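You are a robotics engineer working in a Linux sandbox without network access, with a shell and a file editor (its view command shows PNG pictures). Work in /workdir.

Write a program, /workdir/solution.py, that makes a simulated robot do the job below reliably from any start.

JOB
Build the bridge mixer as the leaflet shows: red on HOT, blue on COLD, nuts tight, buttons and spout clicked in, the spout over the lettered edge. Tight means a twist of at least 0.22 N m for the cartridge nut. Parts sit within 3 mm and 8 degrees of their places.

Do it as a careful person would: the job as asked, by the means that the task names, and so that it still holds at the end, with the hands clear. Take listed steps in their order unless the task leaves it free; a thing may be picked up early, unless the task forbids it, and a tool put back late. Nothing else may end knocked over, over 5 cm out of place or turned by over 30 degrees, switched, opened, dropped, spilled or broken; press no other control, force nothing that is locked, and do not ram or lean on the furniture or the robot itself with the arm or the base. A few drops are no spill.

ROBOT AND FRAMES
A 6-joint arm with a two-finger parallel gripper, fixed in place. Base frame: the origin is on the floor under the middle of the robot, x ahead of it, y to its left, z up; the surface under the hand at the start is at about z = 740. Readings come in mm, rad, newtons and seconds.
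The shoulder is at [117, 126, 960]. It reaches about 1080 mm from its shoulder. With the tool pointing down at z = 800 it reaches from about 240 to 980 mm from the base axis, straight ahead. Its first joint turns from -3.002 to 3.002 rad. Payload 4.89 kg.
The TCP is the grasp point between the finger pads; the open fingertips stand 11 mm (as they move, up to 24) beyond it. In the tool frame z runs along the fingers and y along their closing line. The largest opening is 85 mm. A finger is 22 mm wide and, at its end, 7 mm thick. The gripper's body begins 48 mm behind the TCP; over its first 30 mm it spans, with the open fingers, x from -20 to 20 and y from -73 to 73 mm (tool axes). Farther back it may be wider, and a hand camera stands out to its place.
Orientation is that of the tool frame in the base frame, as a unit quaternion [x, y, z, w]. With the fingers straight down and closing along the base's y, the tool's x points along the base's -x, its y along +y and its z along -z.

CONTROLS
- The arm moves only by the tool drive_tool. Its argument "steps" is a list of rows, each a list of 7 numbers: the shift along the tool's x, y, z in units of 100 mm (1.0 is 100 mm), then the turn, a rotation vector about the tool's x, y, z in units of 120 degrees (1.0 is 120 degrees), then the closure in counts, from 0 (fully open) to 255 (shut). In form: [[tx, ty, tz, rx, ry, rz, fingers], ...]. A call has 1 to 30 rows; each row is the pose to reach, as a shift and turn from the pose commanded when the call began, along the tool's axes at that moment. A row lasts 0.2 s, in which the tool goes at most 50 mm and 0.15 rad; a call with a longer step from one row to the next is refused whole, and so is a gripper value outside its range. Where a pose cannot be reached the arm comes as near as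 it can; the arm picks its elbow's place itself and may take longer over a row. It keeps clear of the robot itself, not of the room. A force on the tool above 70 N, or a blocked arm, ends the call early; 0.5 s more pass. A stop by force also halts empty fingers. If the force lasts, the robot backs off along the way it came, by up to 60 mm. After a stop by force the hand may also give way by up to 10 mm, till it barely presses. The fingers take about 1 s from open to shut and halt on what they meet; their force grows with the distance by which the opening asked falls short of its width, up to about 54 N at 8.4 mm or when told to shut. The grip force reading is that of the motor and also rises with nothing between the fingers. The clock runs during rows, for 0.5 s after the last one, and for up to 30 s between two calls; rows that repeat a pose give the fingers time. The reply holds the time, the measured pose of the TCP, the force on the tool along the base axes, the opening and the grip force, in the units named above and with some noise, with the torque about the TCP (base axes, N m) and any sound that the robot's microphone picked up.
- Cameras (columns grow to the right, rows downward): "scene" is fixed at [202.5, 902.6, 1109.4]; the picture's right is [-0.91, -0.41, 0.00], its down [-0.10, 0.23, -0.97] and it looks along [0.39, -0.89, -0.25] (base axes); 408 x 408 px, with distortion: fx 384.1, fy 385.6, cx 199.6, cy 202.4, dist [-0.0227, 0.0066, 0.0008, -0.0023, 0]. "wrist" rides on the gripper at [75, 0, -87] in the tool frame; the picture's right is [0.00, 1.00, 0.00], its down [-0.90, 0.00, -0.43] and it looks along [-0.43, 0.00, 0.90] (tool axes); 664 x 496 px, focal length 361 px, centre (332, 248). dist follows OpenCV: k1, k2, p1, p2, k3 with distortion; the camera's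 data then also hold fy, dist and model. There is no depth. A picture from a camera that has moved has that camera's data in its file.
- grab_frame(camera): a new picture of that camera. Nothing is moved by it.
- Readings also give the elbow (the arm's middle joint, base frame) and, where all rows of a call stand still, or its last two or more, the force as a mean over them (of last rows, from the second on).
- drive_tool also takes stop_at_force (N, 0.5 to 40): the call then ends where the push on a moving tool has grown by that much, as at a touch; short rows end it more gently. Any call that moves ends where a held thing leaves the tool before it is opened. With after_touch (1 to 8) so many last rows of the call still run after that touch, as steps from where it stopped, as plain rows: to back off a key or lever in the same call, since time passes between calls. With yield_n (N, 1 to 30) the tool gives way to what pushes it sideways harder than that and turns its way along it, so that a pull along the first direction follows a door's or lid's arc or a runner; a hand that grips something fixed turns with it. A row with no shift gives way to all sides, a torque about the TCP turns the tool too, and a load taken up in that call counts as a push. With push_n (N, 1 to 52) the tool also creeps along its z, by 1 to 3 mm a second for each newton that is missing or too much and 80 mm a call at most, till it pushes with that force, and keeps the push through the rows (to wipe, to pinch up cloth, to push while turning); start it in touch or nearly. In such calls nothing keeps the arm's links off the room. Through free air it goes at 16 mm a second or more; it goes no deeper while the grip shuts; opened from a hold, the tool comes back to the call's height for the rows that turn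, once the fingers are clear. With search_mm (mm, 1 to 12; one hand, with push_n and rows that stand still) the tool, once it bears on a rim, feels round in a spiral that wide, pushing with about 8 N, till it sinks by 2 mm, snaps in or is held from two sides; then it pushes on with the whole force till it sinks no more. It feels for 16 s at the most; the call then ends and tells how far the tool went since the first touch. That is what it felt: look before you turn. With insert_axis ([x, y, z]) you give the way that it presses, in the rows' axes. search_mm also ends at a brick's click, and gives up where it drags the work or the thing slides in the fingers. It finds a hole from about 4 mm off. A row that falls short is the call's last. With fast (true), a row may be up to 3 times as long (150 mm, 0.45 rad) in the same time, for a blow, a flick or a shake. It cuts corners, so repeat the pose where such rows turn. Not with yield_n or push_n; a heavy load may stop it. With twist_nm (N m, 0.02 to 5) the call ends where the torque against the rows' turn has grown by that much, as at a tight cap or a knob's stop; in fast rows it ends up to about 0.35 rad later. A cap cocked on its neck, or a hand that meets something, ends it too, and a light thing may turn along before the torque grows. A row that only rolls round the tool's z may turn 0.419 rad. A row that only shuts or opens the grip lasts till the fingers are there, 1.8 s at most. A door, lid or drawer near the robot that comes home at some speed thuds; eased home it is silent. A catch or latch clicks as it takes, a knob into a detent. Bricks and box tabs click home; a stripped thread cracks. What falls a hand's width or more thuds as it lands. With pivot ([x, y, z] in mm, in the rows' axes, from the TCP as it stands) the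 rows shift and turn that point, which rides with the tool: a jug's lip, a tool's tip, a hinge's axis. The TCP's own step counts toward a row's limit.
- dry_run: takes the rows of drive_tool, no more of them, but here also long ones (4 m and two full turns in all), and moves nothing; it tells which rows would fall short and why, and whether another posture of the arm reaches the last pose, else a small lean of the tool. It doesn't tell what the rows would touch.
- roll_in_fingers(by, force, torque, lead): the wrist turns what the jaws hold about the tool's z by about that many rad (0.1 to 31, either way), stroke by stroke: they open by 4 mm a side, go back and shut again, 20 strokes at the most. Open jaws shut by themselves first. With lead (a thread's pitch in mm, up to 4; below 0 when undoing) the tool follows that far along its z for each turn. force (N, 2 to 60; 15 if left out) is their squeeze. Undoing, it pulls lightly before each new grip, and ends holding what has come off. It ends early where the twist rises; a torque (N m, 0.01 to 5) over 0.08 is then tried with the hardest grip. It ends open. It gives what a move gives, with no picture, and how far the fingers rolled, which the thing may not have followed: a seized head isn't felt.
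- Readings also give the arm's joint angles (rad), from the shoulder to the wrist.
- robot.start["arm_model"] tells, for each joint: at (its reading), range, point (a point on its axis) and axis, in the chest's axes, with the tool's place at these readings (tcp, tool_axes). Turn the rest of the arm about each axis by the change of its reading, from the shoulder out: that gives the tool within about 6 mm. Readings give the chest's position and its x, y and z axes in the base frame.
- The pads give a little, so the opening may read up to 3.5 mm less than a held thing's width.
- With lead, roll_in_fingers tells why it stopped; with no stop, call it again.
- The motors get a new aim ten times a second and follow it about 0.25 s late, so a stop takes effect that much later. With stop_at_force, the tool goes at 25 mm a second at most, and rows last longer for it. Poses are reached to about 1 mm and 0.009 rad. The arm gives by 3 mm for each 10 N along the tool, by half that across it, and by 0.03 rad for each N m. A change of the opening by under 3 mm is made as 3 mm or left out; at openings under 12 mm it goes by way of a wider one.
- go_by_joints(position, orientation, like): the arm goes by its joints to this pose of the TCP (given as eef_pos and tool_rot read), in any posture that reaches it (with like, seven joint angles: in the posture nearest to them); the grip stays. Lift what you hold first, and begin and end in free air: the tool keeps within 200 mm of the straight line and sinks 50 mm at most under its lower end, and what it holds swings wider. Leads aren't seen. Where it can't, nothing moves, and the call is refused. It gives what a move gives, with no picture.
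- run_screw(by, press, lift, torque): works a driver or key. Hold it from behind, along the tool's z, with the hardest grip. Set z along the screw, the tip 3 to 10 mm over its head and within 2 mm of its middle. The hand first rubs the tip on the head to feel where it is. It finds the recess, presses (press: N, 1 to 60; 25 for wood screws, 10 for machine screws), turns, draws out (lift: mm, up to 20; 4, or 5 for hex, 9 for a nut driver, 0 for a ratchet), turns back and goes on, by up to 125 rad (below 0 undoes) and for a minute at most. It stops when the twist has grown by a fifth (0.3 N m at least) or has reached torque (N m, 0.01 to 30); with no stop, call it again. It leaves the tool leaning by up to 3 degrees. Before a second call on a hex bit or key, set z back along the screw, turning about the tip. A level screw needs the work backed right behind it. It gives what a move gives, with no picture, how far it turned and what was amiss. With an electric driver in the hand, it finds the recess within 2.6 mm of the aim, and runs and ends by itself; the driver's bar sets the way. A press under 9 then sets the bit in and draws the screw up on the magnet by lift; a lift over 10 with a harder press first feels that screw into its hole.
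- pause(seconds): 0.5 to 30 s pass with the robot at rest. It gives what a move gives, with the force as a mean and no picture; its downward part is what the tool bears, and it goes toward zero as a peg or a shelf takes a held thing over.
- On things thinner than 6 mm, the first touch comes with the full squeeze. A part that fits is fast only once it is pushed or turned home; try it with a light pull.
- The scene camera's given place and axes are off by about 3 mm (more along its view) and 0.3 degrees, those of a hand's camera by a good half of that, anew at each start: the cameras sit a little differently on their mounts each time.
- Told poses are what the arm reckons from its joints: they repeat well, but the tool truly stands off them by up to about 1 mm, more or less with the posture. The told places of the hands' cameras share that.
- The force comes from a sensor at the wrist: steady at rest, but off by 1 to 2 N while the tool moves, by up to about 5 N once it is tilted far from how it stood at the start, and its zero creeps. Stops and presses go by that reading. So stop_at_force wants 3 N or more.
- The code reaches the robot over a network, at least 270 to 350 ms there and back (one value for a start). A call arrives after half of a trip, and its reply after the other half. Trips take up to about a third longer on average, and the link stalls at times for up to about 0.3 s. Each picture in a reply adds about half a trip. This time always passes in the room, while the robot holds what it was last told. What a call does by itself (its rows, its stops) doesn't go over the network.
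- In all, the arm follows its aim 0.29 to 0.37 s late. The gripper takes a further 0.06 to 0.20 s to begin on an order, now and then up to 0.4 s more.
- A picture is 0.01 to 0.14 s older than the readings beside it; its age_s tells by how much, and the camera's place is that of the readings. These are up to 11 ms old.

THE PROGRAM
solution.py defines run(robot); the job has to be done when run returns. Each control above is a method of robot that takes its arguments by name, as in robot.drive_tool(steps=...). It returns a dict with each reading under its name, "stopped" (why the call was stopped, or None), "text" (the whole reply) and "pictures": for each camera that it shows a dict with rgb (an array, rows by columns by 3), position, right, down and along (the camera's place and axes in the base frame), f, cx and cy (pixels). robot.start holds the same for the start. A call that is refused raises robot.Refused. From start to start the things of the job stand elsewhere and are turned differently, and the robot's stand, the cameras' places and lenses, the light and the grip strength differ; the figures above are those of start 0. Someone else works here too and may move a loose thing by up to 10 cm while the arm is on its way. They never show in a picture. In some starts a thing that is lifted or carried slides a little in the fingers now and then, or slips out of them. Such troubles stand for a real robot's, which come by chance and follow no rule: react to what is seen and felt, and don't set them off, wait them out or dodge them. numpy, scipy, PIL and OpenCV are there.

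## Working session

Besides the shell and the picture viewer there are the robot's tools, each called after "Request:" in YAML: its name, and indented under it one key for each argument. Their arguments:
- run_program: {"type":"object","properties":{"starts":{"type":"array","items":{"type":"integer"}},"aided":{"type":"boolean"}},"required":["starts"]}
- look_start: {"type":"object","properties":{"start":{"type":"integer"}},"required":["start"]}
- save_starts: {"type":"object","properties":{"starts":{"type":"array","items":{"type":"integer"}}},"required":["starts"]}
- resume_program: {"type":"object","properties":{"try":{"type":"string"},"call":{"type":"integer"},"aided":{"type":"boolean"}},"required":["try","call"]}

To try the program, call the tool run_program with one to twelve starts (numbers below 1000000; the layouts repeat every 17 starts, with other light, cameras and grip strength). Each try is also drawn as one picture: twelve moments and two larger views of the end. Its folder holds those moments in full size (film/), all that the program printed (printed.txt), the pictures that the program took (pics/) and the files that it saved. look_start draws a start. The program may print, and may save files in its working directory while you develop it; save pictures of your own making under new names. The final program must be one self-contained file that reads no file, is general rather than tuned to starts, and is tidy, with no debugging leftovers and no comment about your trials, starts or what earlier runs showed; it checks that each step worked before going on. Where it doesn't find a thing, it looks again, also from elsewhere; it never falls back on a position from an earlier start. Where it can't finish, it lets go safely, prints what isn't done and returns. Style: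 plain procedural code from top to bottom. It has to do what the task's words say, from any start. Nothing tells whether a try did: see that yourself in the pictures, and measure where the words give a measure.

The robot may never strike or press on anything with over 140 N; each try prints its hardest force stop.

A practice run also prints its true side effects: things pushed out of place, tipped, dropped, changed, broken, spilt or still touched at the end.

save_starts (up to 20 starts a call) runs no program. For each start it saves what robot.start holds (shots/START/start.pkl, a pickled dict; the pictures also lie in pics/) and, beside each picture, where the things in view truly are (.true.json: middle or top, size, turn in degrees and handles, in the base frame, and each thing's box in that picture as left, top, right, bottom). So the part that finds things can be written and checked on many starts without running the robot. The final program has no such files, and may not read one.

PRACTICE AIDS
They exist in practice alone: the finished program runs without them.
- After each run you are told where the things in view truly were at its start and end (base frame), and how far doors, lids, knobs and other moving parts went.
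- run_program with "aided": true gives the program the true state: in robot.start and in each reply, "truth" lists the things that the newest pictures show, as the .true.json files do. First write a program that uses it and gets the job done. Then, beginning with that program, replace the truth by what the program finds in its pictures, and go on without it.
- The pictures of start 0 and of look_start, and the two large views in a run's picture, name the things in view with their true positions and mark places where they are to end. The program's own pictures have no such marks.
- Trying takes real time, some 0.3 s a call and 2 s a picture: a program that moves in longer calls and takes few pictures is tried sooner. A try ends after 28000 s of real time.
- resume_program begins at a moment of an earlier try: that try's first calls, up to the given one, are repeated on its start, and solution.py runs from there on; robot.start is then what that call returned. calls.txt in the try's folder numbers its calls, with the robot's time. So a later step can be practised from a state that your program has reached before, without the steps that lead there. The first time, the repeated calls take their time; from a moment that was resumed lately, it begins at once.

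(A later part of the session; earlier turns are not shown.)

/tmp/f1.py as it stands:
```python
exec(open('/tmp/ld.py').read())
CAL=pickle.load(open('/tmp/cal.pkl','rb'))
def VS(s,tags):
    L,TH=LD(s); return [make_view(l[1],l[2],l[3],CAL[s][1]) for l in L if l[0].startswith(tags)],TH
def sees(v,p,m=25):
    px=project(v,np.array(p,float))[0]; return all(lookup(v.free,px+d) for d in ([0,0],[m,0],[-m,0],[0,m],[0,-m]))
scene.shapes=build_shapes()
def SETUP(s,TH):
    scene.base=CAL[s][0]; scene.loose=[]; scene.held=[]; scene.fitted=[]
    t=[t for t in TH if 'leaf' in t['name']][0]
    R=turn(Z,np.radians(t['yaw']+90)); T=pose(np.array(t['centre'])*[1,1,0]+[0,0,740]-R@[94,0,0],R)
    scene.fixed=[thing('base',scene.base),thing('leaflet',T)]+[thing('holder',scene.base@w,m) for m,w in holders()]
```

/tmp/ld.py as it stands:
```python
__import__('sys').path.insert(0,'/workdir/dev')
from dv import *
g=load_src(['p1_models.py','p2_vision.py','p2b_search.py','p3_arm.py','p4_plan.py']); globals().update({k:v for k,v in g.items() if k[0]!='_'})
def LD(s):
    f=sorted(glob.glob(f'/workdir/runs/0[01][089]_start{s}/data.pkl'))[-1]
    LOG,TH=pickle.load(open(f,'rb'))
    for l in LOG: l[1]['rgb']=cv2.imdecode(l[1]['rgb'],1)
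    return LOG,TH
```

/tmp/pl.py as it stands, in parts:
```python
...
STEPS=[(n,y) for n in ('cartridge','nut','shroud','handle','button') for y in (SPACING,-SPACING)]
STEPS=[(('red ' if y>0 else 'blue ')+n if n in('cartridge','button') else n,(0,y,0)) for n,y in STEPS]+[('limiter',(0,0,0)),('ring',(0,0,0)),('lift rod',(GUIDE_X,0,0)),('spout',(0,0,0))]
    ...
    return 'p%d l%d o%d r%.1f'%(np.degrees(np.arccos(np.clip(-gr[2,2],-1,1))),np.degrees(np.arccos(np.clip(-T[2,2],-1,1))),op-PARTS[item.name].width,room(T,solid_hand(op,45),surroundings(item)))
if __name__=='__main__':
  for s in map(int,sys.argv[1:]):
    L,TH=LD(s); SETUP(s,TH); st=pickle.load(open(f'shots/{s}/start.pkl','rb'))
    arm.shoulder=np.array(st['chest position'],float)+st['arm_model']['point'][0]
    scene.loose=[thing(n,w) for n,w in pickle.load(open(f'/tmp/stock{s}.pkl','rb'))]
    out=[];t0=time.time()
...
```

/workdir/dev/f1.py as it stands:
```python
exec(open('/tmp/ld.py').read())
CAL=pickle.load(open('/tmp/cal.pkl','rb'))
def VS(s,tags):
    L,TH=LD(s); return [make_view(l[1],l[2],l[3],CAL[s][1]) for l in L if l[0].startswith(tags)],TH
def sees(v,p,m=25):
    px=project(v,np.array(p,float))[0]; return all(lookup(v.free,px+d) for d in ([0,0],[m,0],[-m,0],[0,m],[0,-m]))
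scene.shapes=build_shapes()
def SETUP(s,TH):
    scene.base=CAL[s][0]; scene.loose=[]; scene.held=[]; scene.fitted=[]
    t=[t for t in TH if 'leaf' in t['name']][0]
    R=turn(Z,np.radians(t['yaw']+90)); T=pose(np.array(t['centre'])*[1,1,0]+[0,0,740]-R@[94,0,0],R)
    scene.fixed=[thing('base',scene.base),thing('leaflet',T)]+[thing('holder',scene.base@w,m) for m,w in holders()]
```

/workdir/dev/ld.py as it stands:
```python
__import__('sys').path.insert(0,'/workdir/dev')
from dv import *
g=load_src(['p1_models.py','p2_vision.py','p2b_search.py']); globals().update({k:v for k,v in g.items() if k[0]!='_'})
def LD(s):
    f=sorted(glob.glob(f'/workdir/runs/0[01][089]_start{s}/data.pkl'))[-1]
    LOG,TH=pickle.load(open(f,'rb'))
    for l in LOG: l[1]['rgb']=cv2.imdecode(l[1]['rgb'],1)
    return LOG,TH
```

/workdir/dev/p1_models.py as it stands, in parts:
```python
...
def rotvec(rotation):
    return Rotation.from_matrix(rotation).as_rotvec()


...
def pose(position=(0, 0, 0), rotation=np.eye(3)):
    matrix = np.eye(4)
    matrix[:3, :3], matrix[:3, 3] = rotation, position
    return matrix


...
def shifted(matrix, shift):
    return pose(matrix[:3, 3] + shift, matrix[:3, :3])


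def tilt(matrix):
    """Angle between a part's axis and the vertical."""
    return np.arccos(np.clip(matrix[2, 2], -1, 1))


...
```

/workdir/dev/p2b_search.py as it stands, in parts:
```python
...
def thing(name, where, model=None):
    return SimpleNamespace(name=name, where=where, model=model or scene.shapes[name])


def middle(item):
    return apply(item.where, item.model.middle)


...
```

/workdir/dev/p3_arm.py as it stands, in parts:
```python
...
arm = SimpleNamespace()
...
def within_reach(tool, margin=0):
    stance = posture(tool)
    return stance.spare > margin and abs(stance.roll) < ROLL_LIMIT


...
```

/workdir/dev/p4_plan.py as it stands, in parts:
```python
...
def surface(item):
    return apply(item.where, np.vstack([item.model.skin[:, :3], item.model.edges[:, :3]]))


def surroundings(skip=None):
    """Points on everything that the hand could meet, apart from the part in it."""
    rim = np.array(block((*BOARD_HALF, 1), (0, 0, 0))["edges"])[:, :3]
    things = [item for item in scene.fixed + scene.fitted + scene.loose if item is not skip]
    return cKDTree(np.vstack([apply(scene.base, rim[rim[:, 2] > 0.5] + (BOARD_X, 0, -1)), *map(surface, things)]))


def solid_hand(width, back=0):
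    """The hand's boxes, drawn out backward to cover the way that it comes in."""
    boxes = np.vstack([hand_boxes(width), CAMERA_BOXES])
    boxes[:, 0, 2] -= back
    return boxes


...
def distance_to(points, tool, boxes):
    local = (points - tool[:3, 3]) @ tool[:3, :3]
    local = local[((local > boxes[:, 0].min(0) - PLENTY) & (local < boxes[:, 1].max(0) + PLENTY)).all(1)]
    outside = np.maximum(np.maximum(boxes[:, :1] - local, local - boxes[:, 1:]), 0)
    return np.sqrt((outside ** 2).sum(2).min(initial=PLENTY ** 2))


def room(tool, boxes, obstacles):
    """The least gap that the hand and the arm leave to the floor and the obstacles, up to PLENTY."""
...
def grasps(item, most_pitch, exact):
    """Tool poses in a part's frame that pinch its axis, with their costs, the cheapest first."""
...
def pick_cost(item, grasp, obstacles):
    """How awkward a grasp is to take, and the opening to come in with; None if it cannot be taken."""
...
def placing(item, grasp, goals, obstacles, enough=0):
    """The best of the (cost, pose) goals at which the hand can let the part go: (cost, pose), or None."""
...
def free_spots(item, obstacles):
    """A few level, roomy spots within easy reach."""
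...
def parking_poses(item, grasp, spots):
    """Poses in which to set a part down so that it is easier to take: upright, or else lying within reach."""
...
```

View /tmp/o.png

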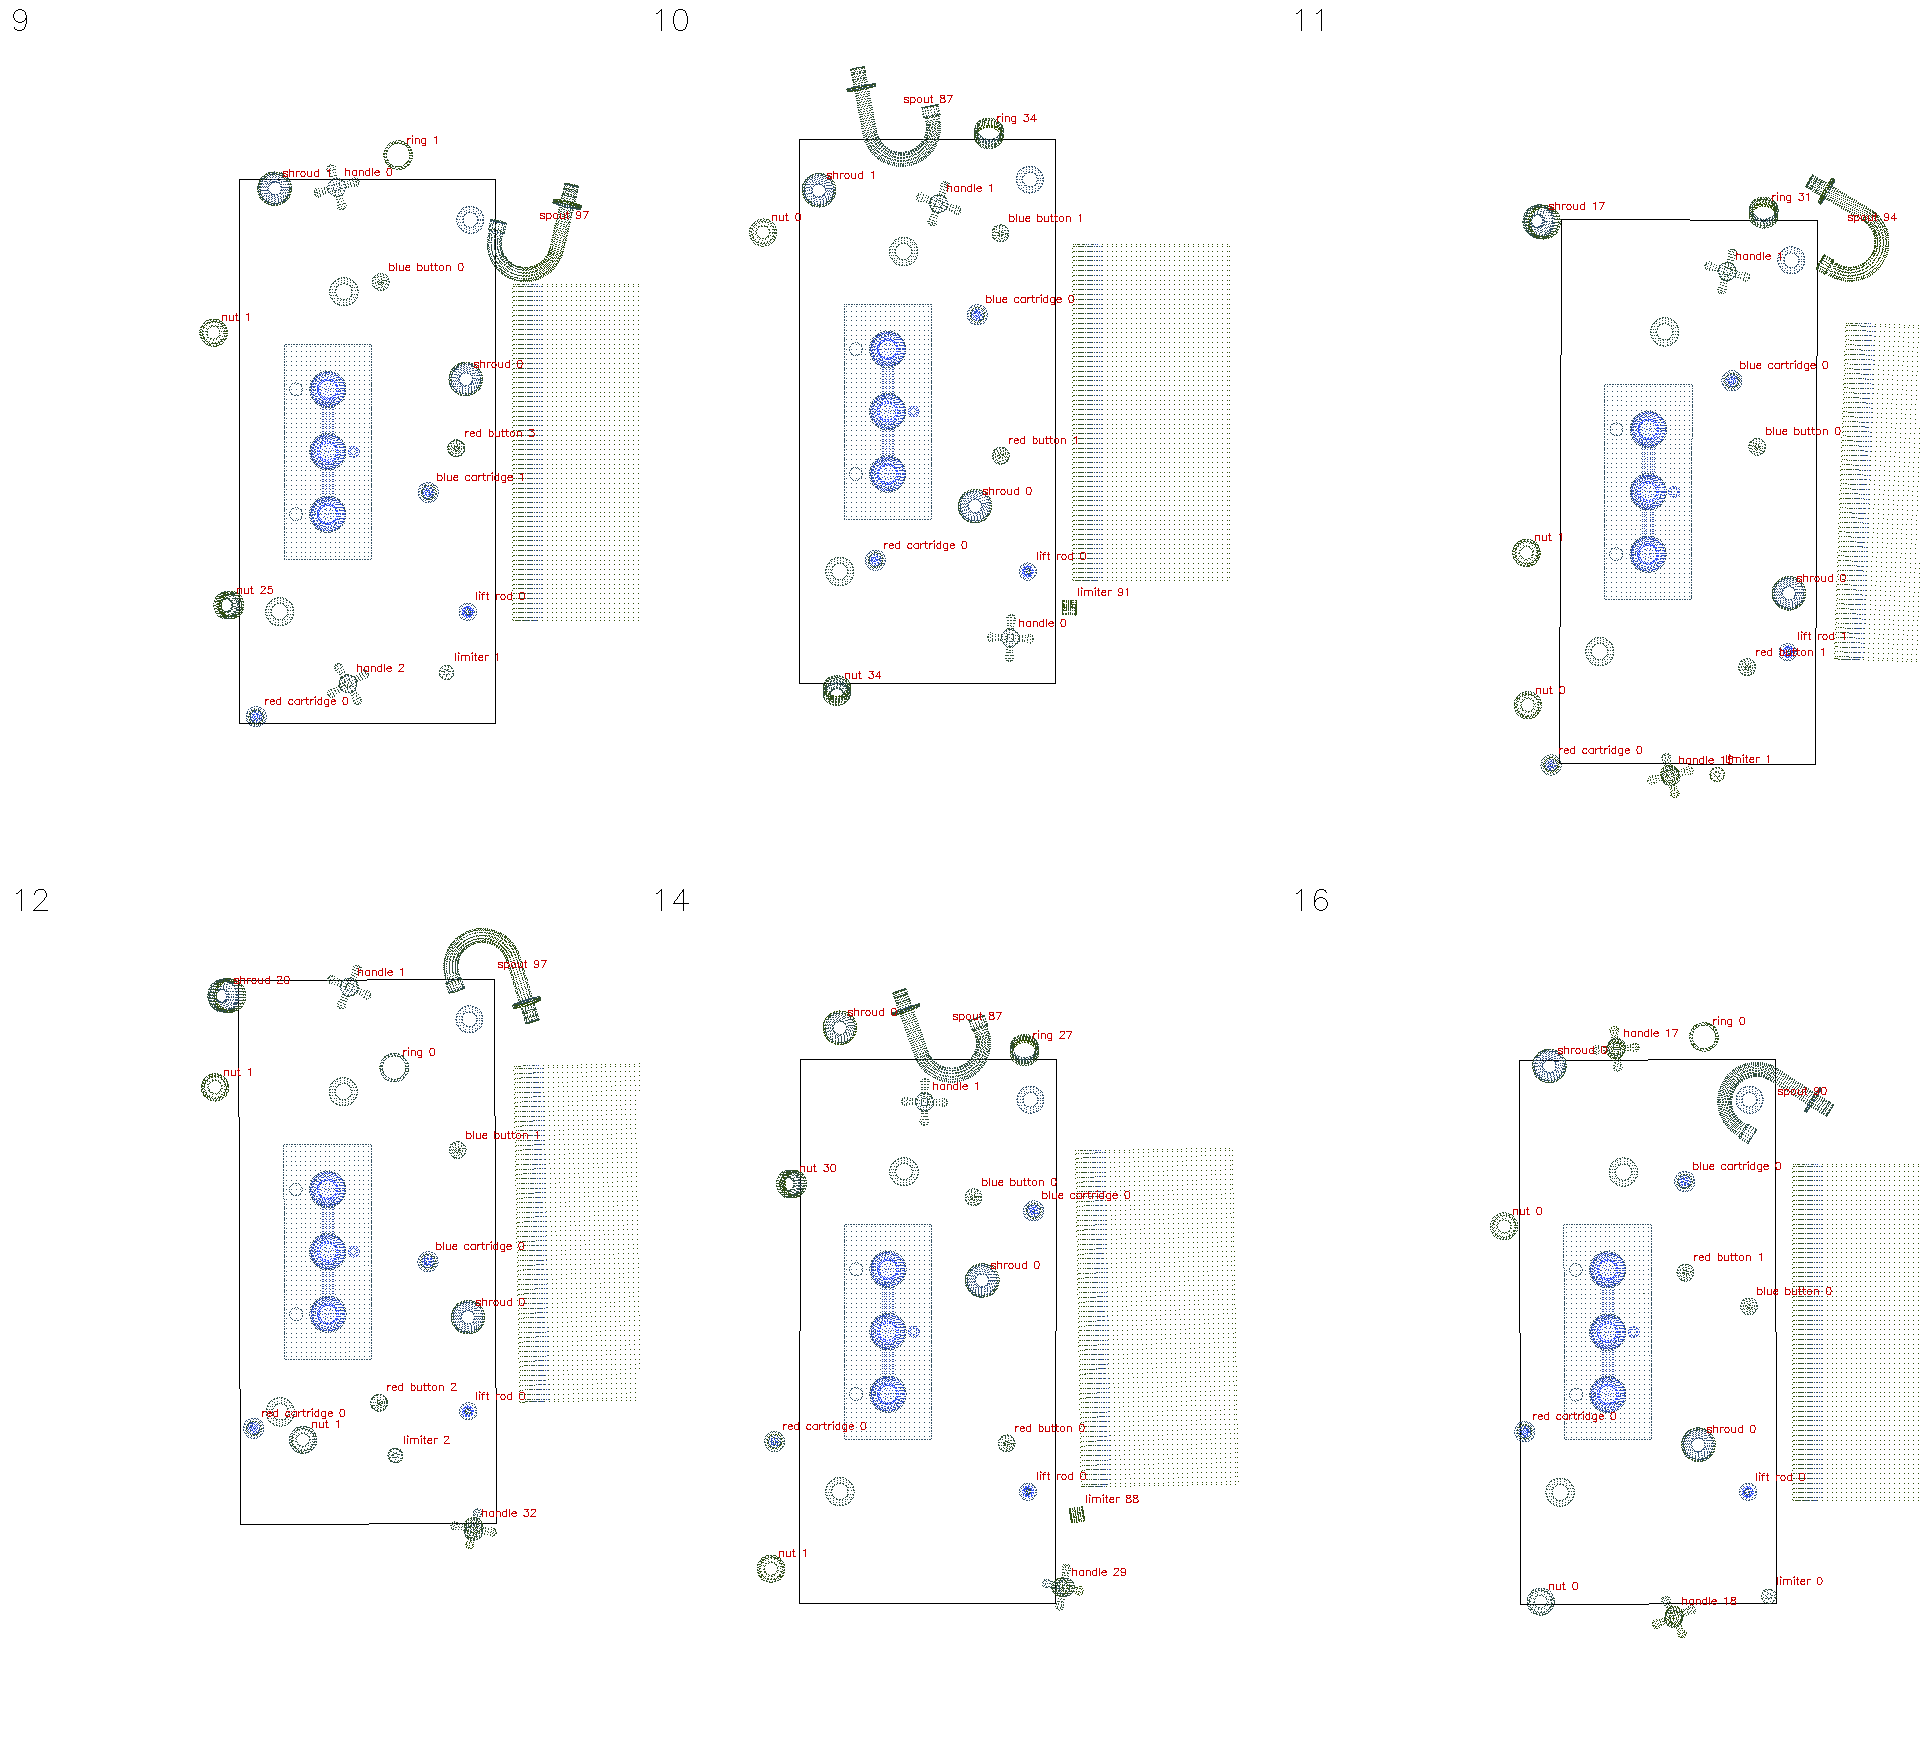

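```bash
cd /workdir; export OMP_NUM_THREADS=1 OPENBLAS_NUM_THREADS=1; tail -2 /tmp/pl_a.txt; cat > /tmp/why.py <<'E'
exec(open('/tmp/pl.py').read().split("if __name__")[0])
from collections import Counter
for a in sys.argv[1:]:
    s,n=a.split(':'); s=int(s)
    L,TH=LD(s); SETUP(s,TH); st=pickle.load(open(f'shots/{s}/start.pkl','rb'))
    arm.shoulder=np.array(st['chest position'],float)+st['arm_model']['point'][0]
    scene.loose=[thing(k,w) for k,w in pickle.load(open(f'/tmp/stock{s}.pkl','rb'))]
    order=[k for k,_ in STEPS]
    scene.loose=[x for x in scene.loose if order.index(x.name)>=order.index(n)]
    item=max([x for x in scene.loose if x.name==n],key=lambda x:tilt(x.where))
    ob=surroundings(item); spots=free_spots(item,ob); C=Counter(); best=[]
    print(a,'shoulder',arm.shoulder.round(),'item',middle(item).round(),np.degrees(tilt(item.where)).round())
    for cost,gr in grasps(item,135,False):
        tool=item.where@gr; w=PARTS[n].width; skin=surface(item)
        if not all(within_reach(shifted(tool, shift), 3) for shift in (0 * Z, 35 * Z, -BACK_OFF * tool[:3, 2])): C['reach']+=1; continue
        shut=room(tool,solid_hand(w),ob); own=distance_to(skin,tool,solid_hand(w+3.6))
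        op=room(tool,solid_hand(w+6,45),ob); own2=distance_to(skin,tool,solid_hand(w+6,45))
        best.append((round(min(shut,op),1),round(shut,1),round(op,1),round(own,1),round(own2,1),int(np.degrees(np.arccos(np.clip(-gr[2,2],-1,1)))),int(np.degrees(np.arccos(np.clip(-tool[2,2],-1,1))))))
        if not pick_cost(item,gr,ob): C['pick']+=1; continue
        C['place' if not placing(item,gr,parking_poses(item,gr,spots),ob,9) else 'ok']+=1
    print(C,[tuple(map(float,b)) for b in sorted(best)[::-1][:6]])
E
python3 /tmp/why.py 9:spout 11:spout 12:spout 10:limiter 14:limiter 11:handle 16:handle
```

```text
6 40 nut: PARK(p45 l45 o16 r8.1) p0 l0 o16 r8.7; shroud: p0 l18 o16 r11.8; handle: p0 l1 o16 r7.0; red button: p7 l5 o16 r4.1; limiter: p7 l6 o16 r9.5; spout: PARK(p97 l0 o10 r3.1) p67 l28 o16 r5.7 spin0
7 38 red cartridge: p0 l1 o16 r20.0; nut: p0 l4 o16 r7.2; nut: p0 l36 o16 r8.2; shroud: p0 l23 o16 r8.7; handle: p0 l1 o16 r7.7; red button: p0 l1 o16 r3.6; ring: p7 l7 o16 r9.5; spout: PARK(p97 l14 o16 r3.0) p52 l43 o16 r4.6 spin0
9:spout shoulder [ 60.   0. 960.] item [1015.  312.  759.] 97.0
Counter({'reach': 1528, 'pick': 152}) [(0.3, 1.6, 0.3, 0.0, 0.0, 67.0, 41.0), (0.3, 1.6, 0.3, 0.0, 0.0, 67.0, 41.0), (0.2, 1.5, 0.2, 0.0, 0.0, 75.0, 37.0), (0.2, 1.5, 0.2, 0.0, 0.0, 75.0, 37.0), (0.0, 0.0, 0.0, 0.0, 0.0, 59.0, 47.0), (0.0, 0.0, 0.0, 0.0, 0.0, 59.0, 47.0)]
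11:spout shoulder [ 60.  -0. 960.] item [1050.  309.  753.] 95.0
Counter({'reach': 1704, 'pick': 48}) [(0.0, 0.0, 0.0, 0.0, 0.0, 112.0, 33.0), (0.0, 0.0, 0.0, 0.0, 0.0, 112.0, 33.0), (0.0, 0.0, 0.0, 0.0, 0.0, 112.0, 33.0), (0.0, 0.0, 0.0, 0.0, 0.0, 112.0, 33.0), (-0.3, -0.3, -0.1, 0.0, 0.0, 119.0, 37.0), (-0.3, -0.3, -0.1, 0.0, 0.0, 119.0, 37.0)]
12:spout shoulder [ 60.  -0. 960.] item [962. 476. 757.] 97.0
Counter({'reach': 1680}) []
10:limiter shoulder [ 60.  -0. 960.] item [ 887. -160.  748.] 92.0
Counter({'pick': 460, 'reach': 248}) [(1.6, 1.7, 1.6, 1.8, 3.0, 97.0, 5.0), (1.6, 1.7, 1.6, 1.8, 3.0, 97.0, 5.0), (0.5, 0.5, 0.8, 1.8, 3.0, 97.0, 5.0), (0.5, 0.5, 0.8, 1.8, 3.0, 97.0, 5.0), (0.4, 0.5, 0.4, 1.8, 3.0, 89.0, 1.0), (0.4, 0.5, 0.4, 1.8, 3.0, 89.0, 1.0)]
14:limiter shoulder [ 60.  -0. 960.] item [ 896. -194.  748.] 89.0
Counter({'pick': 402, 'reach': 318}) [(1.6, 1.6, 1.9, 1.8, 3.0, 97.0, 8.0), (1.6, 1.6, 1.9, 1.8, 3.0, 97.0, 8.0), (1.5, 1.5, 1.7, 1.8, 3.0, 97.0, 8.0), (1.5, 1.5, 1.7, 1.8, 3.0, 97.0, 8.0), (1.5, 1.5, 1.7, 1.8, 3.0, 89.0, 1.0), (1.4, 1.5, 1.4, 1.8, 3.0, 89.0, 1.0)]
11:handle shoulder [ 60.  -0. 960.] item [ 838. -369.  752.] 15.0
Counter({'reach': 88, 'pick': 16}) [(-0.3, -0.3, 0.9, 0.6, 1.8, 15.0, 9.0), (-0.7, -0.7, 0.0, 0.7, 1.8, 7.0, 10.0), (-1.1, -1.1, 0.0, 0.6, 1.1, 7.0, 10.0), (-1.1, -1.1, -0.3, 0.0, 0.0, 7.0, 10.0), (-8.8, -8.8, -8.8, 0.9, 1.1, 59.0, 48.0), (-11.2, -11.2, -11.2, 0.0, 0.0, 59.0, 48.0)]
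16:handle shoulder [ 60.   0. 960.] item [ 842. -321.  752.] 18.0
Counter({'pick': 93, 'reach': 14, 'ok': 1}) [(2.4, 3.3, 2.4, 1.1, 1.1, 59.0, 42.0), (1.7, 1.7, 2.0, 0.6, 1.8, 15.0, 33.0), (1.7, 1.7, 2.0, 0.6, 1.8, 15.0, 33.0), (0.8, 3.3, 0.8, 1.1, 1.1, 59.0, 42.0), (0.6, 1.1, 0.6, 0.0, 0.1, 59.0, 42.0), (0.6, 1.1, 0.6, 0.0, 0.1, 59.0, 42.0)]
```

```bash
cd /workdir; for r in 005 006 007; do echo "### $r"; sed -n '/^def run/,$p' runs/${r}_start0/solution.py | head -70; done; echo; cat runs/007_start0/printed.txt | cut -c1-220 | head -90
```

```text
### 005
def run(robot):
    t0=time.time()
    init(robot)
    move([420,0,800],DOWN)
    for c in (0,40,80,120,160,200,215,230,255):
        move([420,0,775],DOWN); grip(c); down(30,4,2); show('cal %d'%c)
    move([420,0,800],DOWN); grip(0)
    X,Y=610,-95
    pick(696,7,801,8,35); snap(robot,'h_cart')
    fine(np.array([X,Y,826+49+ext(8)+5]),DOWN); show('over'); snap(robot,'o_cart')
    down(45,5); show('cart in'); grip(cnt(25)); move([X,Y,950],DOWN); snap(robot,'d_cart')
    pick(462,-165,743,34,0); snap(robot,'h_nut')
    fine(np.array([X,Y,876+3+ext(34)]),DOWN); show('over'); snap(robot,'o_nut')
    down(70,5); show('nut on'); snap(robot,'o_nut2')
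    for k in range(3):
        note(robot.roll_in_fingers(by=12,force=20,torque=0.3,lead=1.5)); show('roll'); snap(robot,'r_nut%d'%k)
    grip(cnt(55)); move([X,Y,950],S['R']); move([X,Y,950],DOWN); snap(robot,'d_nut')
    print(time.time()-t0)
### 006
def run(robot):
    t0=time.time()
    init(robot)
    X,Y=610,-95
    pick(696,7,801,8,35)
    move([X,Y,950],DOWN)
    fine(np.array([X,Y,826+49+ext(8)+3]),DOWN); show('over')
    profile('cart',50,2.5); away(25); snap(robot,'d_cart')
    pick(462,-165,743,34,0)
    move([X,Y,950],DOWN)
    fine(np.array([X,Y,876+3+ext(34)]),DOWN); show('over')
    down(70,5); show('nut on'); snap(robot,'o_nut2')
    for k in range(2):
        note(robot.roll_in_fingers(by=12,force=20,torque=0.3,lead=1.5)); show('roll'); snap(robot,'r_nut%d'%k)
    away(55); move([X,Y,950],DOWN); snap(robot,'d_nut')
    print(time.time()-t0)
### 007
def run(robot):
    t0=time.time()
    init(robot); S['g']=255
    X,Y=610,-93
    roll(-2.9-j6()); R=Rz(np.degrees(np.arctan2(S['R'][1,0],S['R'][0,0]))+180)@DOWN
    fine(np.array([X,Y,876+3+ext(34)]),R); show('over')
    down(70,5); show('nut on'); print(time.time()-t0)
    for k in range(6):
        a=j6(); roll(2.9-j6(),push_n=4,twist_nm=0.3); show('stroke %.2f'%(j6()-a))
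        if S['r']['stopped']: break
        grip(cnt(42)); roll(-2.9-j6()); grip(255)
    print(time.time()-t0)
    away(55); roll(-j6()); move([X,Y,950],DOWN); snap(robot,'d_nut')
    pick(738,-139,760,42,0); move([X,Y,950],DOWN); snap(robot,'h_shroud')
    fine(np.array([X,Y,874+8+ext(42)]),DOWN); down(42,5); show('shroud');
    profile('shroud',30,2.5,15); away(55); snap(robot,'d_shroud')
    pick(631,-322,754,32,5,extra=25); snap(robot,'h_handle'); R=Rz(-45)@DOWN; move([X,Y,950],R)
    fine(np.array([X,Y,873+2+ext(32)]),R); snap(robot,'o_handle'); profile('handle',40,2.5,30); away(55); move([X,Y,950],DOWN); snap(robot,'d_handle')
    pick(788,186,755,21,90); snap(robot,'h_button'); move([X,Y,950],DOWN)
    fine(np.array([X,Y,873+3+ext(21)]),DOWN); profile('button',30,1.5,40); away(40); snap(robot,'d_button')
    Y=-15
    pick(807,-318,761,18,0); snap(robot,'h_lim'); move([X,Y,950],DOWN)
    fine(np.array([X,Y,828+9+ext(18)]),DOWN); profile('lim',20,1.5,15); away(30); snap(robot,'d_lim')
    print(time.time()-t0)

over 60.1 [610.2, -92.6, 902.5] F [0.3, -0.5, -0.6] T [0.07, 0.05, 0.0] w 33.1 53.3  []
nut on 65.3 [610.1, -93.6, 846.0] F [0.3, -0.5, 0.1] T [0.04, 0.09, -0.02] w 33.1 53.7 stopped in row 21: the force on the tool []
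15.950247764587402
stroke 5.79 69.5 [610.0, -93.5, 844.5] F [-2.5, -1.0, 3.0] T [-0.06, 0.36, 0.05] w 33.1 53.2  []
stroke 5.80 81.6 [610.3, -93.5, 842.2] F [-0.5, -0.9, 3.0] T [0.05, 0.07, 0.01] w 33.1 53.2  []
stroke 5.80 93.2 [610.5, -93.7, 839.7] F [-0.1, -1.1, 2.8] T [0.04, 0.09, 0.03] w 33.6 53.6  []
stroke 1.76 102.7 [610.8, -93.2, 837.7] F [1.5, -0.7, 0.3] T [0.05, 0.17, -0.55] w 33.1 53.4 stopped in row 6: the torque grew by the []
107.01555800437927
 open 104.3 [610.8, -93.2, 837.7] F [0.6, -0.1, 0.2] T [0.02, 0.09, 0.0] w 54.5 0.0  ['mean force: [0.4, -0.08, -0.08]']
 at 115.6 [737.6, -138.9, 782.3] F [0.0, 0.1, 0.0] T [-0.01, 0.02, -0.01] w 61.5 0.0  []
 shut 117.4 [737.7, -138.9, 782.6] F [-0.1, -0.1, -0.2] T [0.05, 0.05, 0.0] w 41.2 53.8  ['mean force: [0.04, -0.18, -0.06]']
 up 119.1 [737.9, -138.3, 950.3] F [0.6, 0.0, -0.9] T [-0.01, 0.09, -0.02] w 41.2 53.9  []
shroud 130.0 [609.6, -93.3, 862.8] F [0.9, -0.2, -0.8] T [0.03, 0.13, 0.01] w 41.2 53.7  []
shroud 860.5:-1(1,-0) 858.0:0(0,0) 855.5:0(0,0) 852.3:-0(1,-0) 850.0:0(0,-0) 847.7:0(0,-0) 845.5:-0(1,-0) 843.2:-0(0,-1) 840.6:2(0,-0) 840.6:6(0,0) 840.6:13(-2,2) 840.5:19(-3,-2)
 open 146.2 [610.1, -93.1, 840.4] F [0.1, -0.8, 0.1] T [0.12, 0.02, -0.01] w 54.8 0.0  ['mean force: [0.11, -0.49, 0.23]']
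 at 156.4 [631.3, -322.4, 778.0] F [0.3, 0.1, 0.4] T [-0.04, 0.04, 0.01] w 58.0 0.1  []
 shut 158.6 [631.3, -322.3, 778.2] F [0.4, -0.2, 1.1] T [-0.02, 0.03, 0.02] w 35.7 53.5  ['mean force: [0.22, 0.1, 0.64]']
 up 160.3 [629.7, -321.8, 949.9] F [0.0, 0.0, -0.9] T [0.0, -0.01, -0.01] w 35.7 53.6  []
handle 896.4:-0(0,-0) 894.1:-0(0,-0) 891.4:-0(0,0) 888.5:-1(0,-0) 886.4:-0(0,-1) 884.0:-1(0,-0) 881.7:-0(0,-0) 879.3:-0(0,-0) 875.9:-1(0,-0) 873.9:-1(0,-0) 872.1:1(0,-0) 872.1:8(-1,1) 872.1:15(-2,1) 872.1:20(-4,2) 872.1:
 open 186.6 [610.5, -93.4, 872.1] F [0.5, -0.1, 0.6] T [0.02, 0.07, 0.0] w 54.5 0.1  ['mean force: [0.16, -0.24, 0.52]']
 at 198.4 [788.2, 185.9, 779.4] F [0.8, -0.4, -0.1] T [0.03, 0.12, -0.01] w 40.3 0.1  []
 shut 200.1 [788.0, 185.9, 779.6] F [0.3, -0.2, 0.3] T [-0.01, 0.06, -0.02] w 20.3 53.8  ['mean force: [0.55, -0.18, 0.29]']
 up 202.0 [788.2, 186.2, 950.0] F [0.6, 0.4, 0.2] T [-0.03, 0.08, -0.03] w 20.3 54.1  []
button 898.9:0(0,0) 897.9:0(0,-0) 896.1:2(0,-1) 894.2:1(1,-2) 893.7:1(2,-3) 893.1:4(0,-1) 893.0:7(0,-3) 893.0:9(0,-3) 892.9:14(-1,-2) 892.9:16(-2,-2) 892.8:20(-2,-2) 892.7:23(-3,-1) 891.9:26(-5,-2) 891.9:28(-4,-1) 891.9:
 open 233.4 [611.0, -93.8, 887.8] F [0.1, 0.0, 0.3] T [0.01, 0.0, -0.02] w 40.3 0.0  ['mean force: [0.12, -0.11, 0.26]']
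 at 245.4 [806.8, -318.1, 785.8] F [0.4, 0.6, -0.1] T [-0.08, 0.07, -0.01] w 37.1 0.1  []
 shut 247.4 [806.9, -318.0, 785.8] F [0.3, 0.3, 0.3] T [-0.05, 0.05, -0.04] w 16.8 53.8  ['mean force: [0.25, 0.12, -0.12]']
 up 249.2 [806.0, -318.0, 949.7] F [0.4, 0.3, 0.2] T [-0.02, 0.08, 0.0] w 16.8 53.9  []
lim 860.0:-0(0,-0) 858.1:0(0,-0) 856.9:0(-0,0) 855.0:0(0,-0) 854.1:0(0,-0) 852.0:-0(0,-0) 850.7:-0(1,-0) 850.3:3(-0,-0) 850.2:5(-1,0) 850.2:10(-1,0) 850.2:13(-2,0) 850.2:18(-4,1)
 open 274.1 [609.6, -14.9, 850.3] F [0.7, 0.0, 0.4] T [0.0, 0.1, -0.02] w 29.6 0.1  ['mean force: [0.5, -0.16, 0.47]']
390.59236240386963
```

```bash
cd /workdir; cat dev/base0.py; grep -h -i "button" runs/007_start0/printed.txt | cut -c1-700; echo; cat runs/006_start0/printed.txt | cut -c1-600 | tail -20; tail -5 runs/007_start0/calls.txt; python3 -c "
import json;d=json.load(open('shots/0/pics/000_wrist.true.json'));print(type(d)); print(json.dumps(d)[:1500])"
```

```text
import numpy as np, cv2, time, pickle
from scipy.spatial.transform import Rotation as Rot
DOWN=np.diag([-1.,1.,-1.])
S={}
def Rz(a): return Rot.from_euler('z',a,degrees=True).as_matrix()
def Ry(a): return Rot.from_euler('y',a,degrees=True).as_matrix()
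def Rx(a): return Rot.from_euler('x',a,degrees=True).as_matrix()
def note(r):
    S['r']=r; S['p']=np.array(r['eef_pos'],float); S['R']=Rot.from_quat(r['tool_rot']).as_matrix()
    return r
def init(robot):
    S['robot']=robot; note(robot.start); S['g']=0
def rows_to(p,R,step=45,ang=0.14,g=None):
    d=S['R'].T@(np.array(p,float)-S['p']); rv=Rot.from_matrix(S['R'].T@R).as_rotvec()
    n=int(max(1,np.ceil(np.linalg.norm(d)/step),np.ceil(np.linalg.norm(rv)/ang)))
    return [list(d*k/n/100)+list(rv*k/n/np.radians(120))+[S['g']] for k in range(1,n+1)]
def move(p,R,step=45,**kw):
    while True:
        rows=rows_to(p,R,step); last=len(rows)<=30; rows=rows[:30]
        r=note(S['robot'].drive_tool(steps=rows,**kw))
        if r['stopped']: 
            print('stopped',r['stopped']); return r
        if last: return r
def err(p,R): return (S['p']-p).round(1), np.degrees(Rot.from_matrix(S['R']@R.T).as_rotvec()).round(2)
def snap(robot,name):
    r=robot.grab_frame(camera='wrist'); w=r['pictures']['wrist']
    pickle.dump((w,S['p'],S['R']),open(name+'.pkl','wb'))
    cv2.imwrite('my_'+name+'.png',w['rgb'][::-1,::-1,::-1])
def look(robot,name,t,dist,R,safe=900):
    along=R@np.array([-.43,0,.903]); down=R@np.array([-.903,0,-.43])
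    d=along-down*0.2; d/=np.linalg.norm(d)
    c=np.array(t,float)-dist*d
    p=c-R@np.array([75,0,-87.])
    if S['p'][2]<safe-5: move([S['p'][0],S['p'][1],safe],S['R'])
    move([p[0],p[1],max(p[2],safe)],R); r=move(p,R); print(name,p.round(),*err(p,R))
    snap(robot,name)
def show(tag):
    r=S['r']; extra=[l for l in r['text'].split('\n') if not l.startswith(('clock','eef','tool_rot','contact','torque','grip_w','finger_f','joint','elbow','chest'))]
    print(tag,r['clock'],r['eef_pos'],'F',r['contact_force'],'T',r['torque'],'w',r['grip_width'],r['finger_force'],(r['stopped'] or '')[:40],[e[:150] for e in extra if not e.startswith('stopped in row')])
def grip(c,n=1):
    S['g']=c; return note(S['robot'].drive_tool(steps=[[0]*6+[c]]*n))
def ext(w): return 11+np.sqrt(57.5**2-(w/2-5.5)**2)-44
def cnt(w): return int(np.clip(round((85.3-w)*3),0,255))
def down(dz,f=5,step=3,**kw):
    n=int(min(30,np.ceil(abs(dz)/step)))
    return note(S['robot'].drive_tool(steps=[[0,0,dz*k/n/100,0,0,0,S['g']] for k in range(1,n+1)],stop_at_force=f,**kw))
def fine(p,R):
    move(p,R)
    for k in range(3):
        if np.abs(S['p']-p).max()<0.5: break
        move(S['p']+0.7*(p-S['p']),R)
def pick(x,y,ztip,w,yaw,extra=20):
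    R=Rz(yaw)@DOWN
    move([S['p'][0],S['p'][1],950],S['R']); S['g']=cnt(w+extra); move([x,y,950],R)
    p=np.array([x,y,ztip+ext(w)]); move(p+[0,0,30],R); fine(p,R); show(' at'); grip(255); show(' shut')
    move([x,y,950],R); show(' up')

def profile(tag,dz,step=2,fmax=45):
    out=[]
    for k in range(int(dz/step)):
        r=note(S['robot'].drive_tool(steps=[[0,0,step/100,0,0,0,S['g']]]))
        out.append('%.1f:%.0f(%.0f,%.0f)'%(S['p'][2],r['contact_force'][2],*r['contact_force'][:2]))
        ex=[l for l in r['text'].split('\n') if 'sound' in l or 'click' in l]
        if ex: out.append(str(ex))
        if r['contact_force'][2]>fmax or r['stopped']: break
    print(tag,' '.join(out))
def away(w):
    grip(cnt(w)); show(' open'); move([S['p'][0],S['p'][1],950],S['R'])
button 898.9:0(0,0) 897.9:0(0,-0) 896.1:2(0,-1) 894.2:1(1,-2) 893.7:1(2,-3) 893.1:4(0,-1) 893.0:7(0,-3) 893.0:9(0,-3) 892.9:14(-1,-2) 892.9:16(-2,-2) 892.8:20(-2,-2) 892.7:23(-3,-1) 891.9:26(-5,-2) 891.9:28(-4,-1) 891.9:32(-5,-1) 891.9:35(-6,-0) 890.8:37(-6,-0) 889.9:37(-6,-0) 888.0:36(-5,0) 887.8:39(-7,-0)

 at 10.1 [696.6, 8.2, 825.0] F [0.3, -0.2, 0.1] T [0.03, 0.05, 0.0] w 27.3 0.1  []
 shut 11.9 [696.5, 8.1, 825.0] F [0.1, -0.1, 0.1] T [0.02, 0.04, 0.0] w 8.1 53.3  ['mean force: [0.08, -0.15, 0.04]']
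 up 13.4 [695.1, 7.2, 949.8] F [0.5, -0.6, -0.2] T [0.07, 0.05, -0.02] w 8.1 53.2  []
over 16.8 [610.2, -95.1, 902.7] F [-0.2, 0.2, -0.5] T [-0.04, -0.01, 0.0] w 8.1 53.5  []
cart 900.2:-1(0,0) 898.2:-1(0,0) 897.0:2(1,1) 894.3:4(2,4) 892.2:5(2,3) 890.9:6(2,3) 888.7:6(2,2) 885.6:6(3,2) 883.1:7(2,3) 880.8:7(2,2) 878.3:7(1,3) 876.2:7(1,3) 873.8:6(1,2) 872.8:12(1,3) 872.8:17(-1,5) 872.7:23(-1,3) 872.7:29(-4,6) 872.7:32(-5,6) 872.4:40(-6,7) 870.3:40(-6,7)
 open 42.7 [611.8, -94.2, 870.4] F [0.6, -0.3, 0.4] T [0.02, 0.08, 0.02] w 24.9 0.0  ['mean force: [0.35, -0.25, 0.31]']
 at 50.8 [462.0, -164.9, 766.3] F [1.1, -0.1, 0.1] T [0.0, 0.16, -0.02] w 53.6 0.0  []
 shut 52.6 [462.1, -165.0, 766.7] F [0.7, -0.1, 0.0] T [0.02, 0.11, -0.01] w 33.1 54.1  ['mean force: [0.67, -0.08, 0.11]']
 up 54.5 [461.9, -164.5, 950.2] F [0.5, 0.1, -0.6] T [-0.01, 0.06, -0.02] w 33.1 54.0  []
over 57.8 [610.1, -95.0, 902.7] F [0.7, -0.3, -0.1] T [0.04, 0.11, 0.0] w 33.1 53.2  []
nut on 62.6 [610.7, -95.1, 852.3] F [0.0, 0.0, 0.4] T [0.08, 0.01, -0.01] w 33.1 53.9 stopped in row 20: the force on the tool []
roll 107.2 [610.0, -94.0, 851.5] F [0.6, 0.1, 0.0] T [-0.02, 0.1, -0.01] w 50.5 0.0  ['mean force: [0.69, 0.31, 0.01]', 'fingers rolled: 12.008', 'strokes: 5']
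roll 166.5 [610.6, -93.6, 850.6] F [0.4, -0.3, -0.1] T [0.03, 0.08, -0.02] w 50.5 0.1 the twist at the wrist rose to the torqu ['mean force: [0.35, -0.25, -0.05]', 'fingers rolled: 9.966', 'strokes: 6', 'stopped: the twist at the wrist rose to the torque asked for']
 open 168.5 [610.6, -93.6, 850.6] F [0.5, -0.3, 0.0] T [0.03, 0.09, -0.02] w 55.1 0.1  ['mean force: [0.34, -0.22, -0.06]']
337.413250207901
178 270.7 s drive_tool
179 271.9 s drive_tool
180 274.1 s drive_tool
181 275.6 s drive_tool
182 276.0 s grab_frame
<class 'dict'>
{"time_s": 0.0, "things": [{"name": "red cartridge", "centre": [442.0, -368.0, 753.0], "size": [25.0, 25.0, 70.0], "yaw": -77.0, "tilt": 84, "foot_top_z": [735.0, 771.0], "box": [32, 0, 82, 73]}, {"name": "tap shroud", "centre": [569.0, 367.0, 757.0], "size": [42.0, 42.0, 34.0], "yaw": 4.0, "tilt": 0, "foot_top_z": [740.0, 774.0]}, {"name": "cross handle", "centre": [627.0, 250.0, 761.0], "size": [58.0, 58.0, 18.0], "yaw": 105.0, "tilt": 0, "foot_top_z": [752.0, 770.0], "box": [565, 182, 617, 226]}, {"name": "blue cartridge", "centre": [696.0, 7.0, 787.0], "size": [25.0, 25.0, 70.0], "yaw": -145.0, "tilt": 0, "foot_top_z": [752.0, 822.0], "box": [385, 245, 405, 279]}, {"name": "tap shroud", "centre": [738.0, -139.0, 769.0], "size": [42.0, 42.0, 34.0], "yaw": 14.0, "tilt": 0, "foot_top_z": [752.0, 786.0], "box": [269, 265, 301, 301]}, {"name": "cross handle", "centre": [631.0, -322.0, 761.0], "size": [58.0, 58.0, 18.0], "yaw": 50.0, "tilt": 0, "foot_top_z": [752.0, 770.0], "box": [113, 189, 158, 226]}, {"name": "flow limiter", "centre": [807.0, -318.0, 760.0], "size": [18.0, 18.0, 17.0], "yaw": 23.0, "tilt": 0, "foot_top_z": [752.0, 769.0]}, {"name": "spout ring", "centre": [783.0, 235.0, 760.0], "size": [36.0, 36.0, 16.0], "yaw": -14.0, "tilt":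 0, "foot_top_z": [752.0, 768.0], "box": [531, 294, 563, 321]}, {"name": "lift rod", "centre": [785.0, -215.0, 793.0], "size": [14.0, 14.0, 83.0], "yaw": -90.0, "tilt": 0, "foot_top_z": [752.0, 835.0], "box": [216, 314, 235, 347]}, {"na
```

```bash
cd /workdir; export OMP_NUM_THREADS=1 OPENBLAS_NUM_THREADS=1; cat > /tmp/t2.py <<'E'
exec(open('/tmp/f1.py').read())
for s in (0,3,7,13):
    L,TH=LD(s); st=pickle.load(open(f'shots/{s}/start.pkl','rb'))
    def told(p): return pose(p['position'],Rotation.from_matrix(np.array([p[k] for k in('right','down','along')],float).T).as_matrix())
    T0=pose(st['eef_pos'],Rotation.from_quat(st['tool_rot']).as_matrix()); C0=np.linalg.inv(T0)@told(st['pictures']['wrist'])
    C=[np.linalg.inv(l[2])@told(l[1]) for l in L]
    d=np.array([[*(c[:3,3]-C0[:3,3]),*np.degrees(rotvec(c[:3,:3]@C0[:3,:3].T))] for c in C])
    print(s,C0[:3,3].round(2),C0[:3,2].round(3),st['pictures']['wrist']['f'],d.std(0).round(2),abs(d).max(0).round(2),st['eef_pos'],st['tool_rot'],st['joint angles'])
print({k:(v if k not in('pictures','arm_model','text') else '..') for k,v in st.items()}); print({k:v for k,v in L[0][1].items() if k!='rgb'})
E
python3 /tmp/t2.py
```

```text
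0 [ 75.   0. -87.] [-0.429 -0.     0.903] 361.1 [0.32 0.4  0.25 0.13 0.07 0.06] [0.96 0.83 0.8  0.46 0.19 0.17] [555.2, -75.9, 1107.6] [0.0, 1.0, 0.0, 0.0] [-0.422, -0.017, 0.0, 1.679, 1.662, 1.571, -0.422]
3 [ 75.07   0.1  -87.05] [-0.431  0.     0.902] 361.1 [0.23 0.35 0.33 0.08 0.06 0.07] [0.59 0.63 1.15 0.15 0.15 0.18] [490.9, -237.8, 1072.5] [0.0, 1.0, 0.0, -0.001] [-0.78, -0.026, 0.0, 1.777, 1.749, 1.573, -0.78]
7 [ 7.503e+01 -5.000e-02 -8.705e+01] [-0.43   0.001  0.903] 361.1 [0.19 0.24 0.18 0.08 0.06 0.04] [0.7  0.72 0.6  0.21 0.29 0.1 ] [419.2, -226.4, 1065.0] [0.0, 1.0, -0.002, 0.001] [-0.883, -0.197, 0.0, 1.948, 1.752, 1.571, -0.883]
13 [ 7.50e+01  5.00e-02 -8.69e+01] [-0.43   0.002  0.903] 361.1 [0.25 0.51 0.24 0.11 0.08 0.06] [0.67 1.25 0.69 0.23 0.18 0.18] [556.0, -69.8, 1087.5] [-0.001, 1.0, 0.0, 0.0] [-0.412, -0.012, 0.0, 1.724, 1.712, 1.571, -0.412]
{'stopped': None, 'text': '..', 'clock': 0.0, 'eef_pos': [556.0, -69.8, 1087.5], 'tool_rot': [-0.001, 1.0, 0.0, 0.0], 'contact_force': [0.0, 0.0, 0.0], 'torque': [0.0, 0.0, 0.0], 'grip_width': 85.0, 'finger_force': 0.0, 'joint angles': [-0.412, -0.012, 0.0, 1.724, 1.712, 1.571, -0.412], 'elbow': [58.1, 9.1, 1384.8], 'chest position': [0.0, -0.1, 959.8], 'chest axes': [[1.0, 0.0004, 0.0], [-0.0004, 1.0, 0.0], [0.0, 0.0, 1.0]], 'pictures': '..', 'arm_model': '..'}
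{'position': array([ 607.1,   49.3, 1230.3]), 'right': array([-0.0038,  1.    ,  0.0013]), 'down': array([0.9029, 0.0028, 0.4299]), 'along': array([ 0.4299,  0.0028, -0.9029]), 'f': 361.1, 'cx': 332.0, 'cy': 248.0, 'age_s': 0.093}
```

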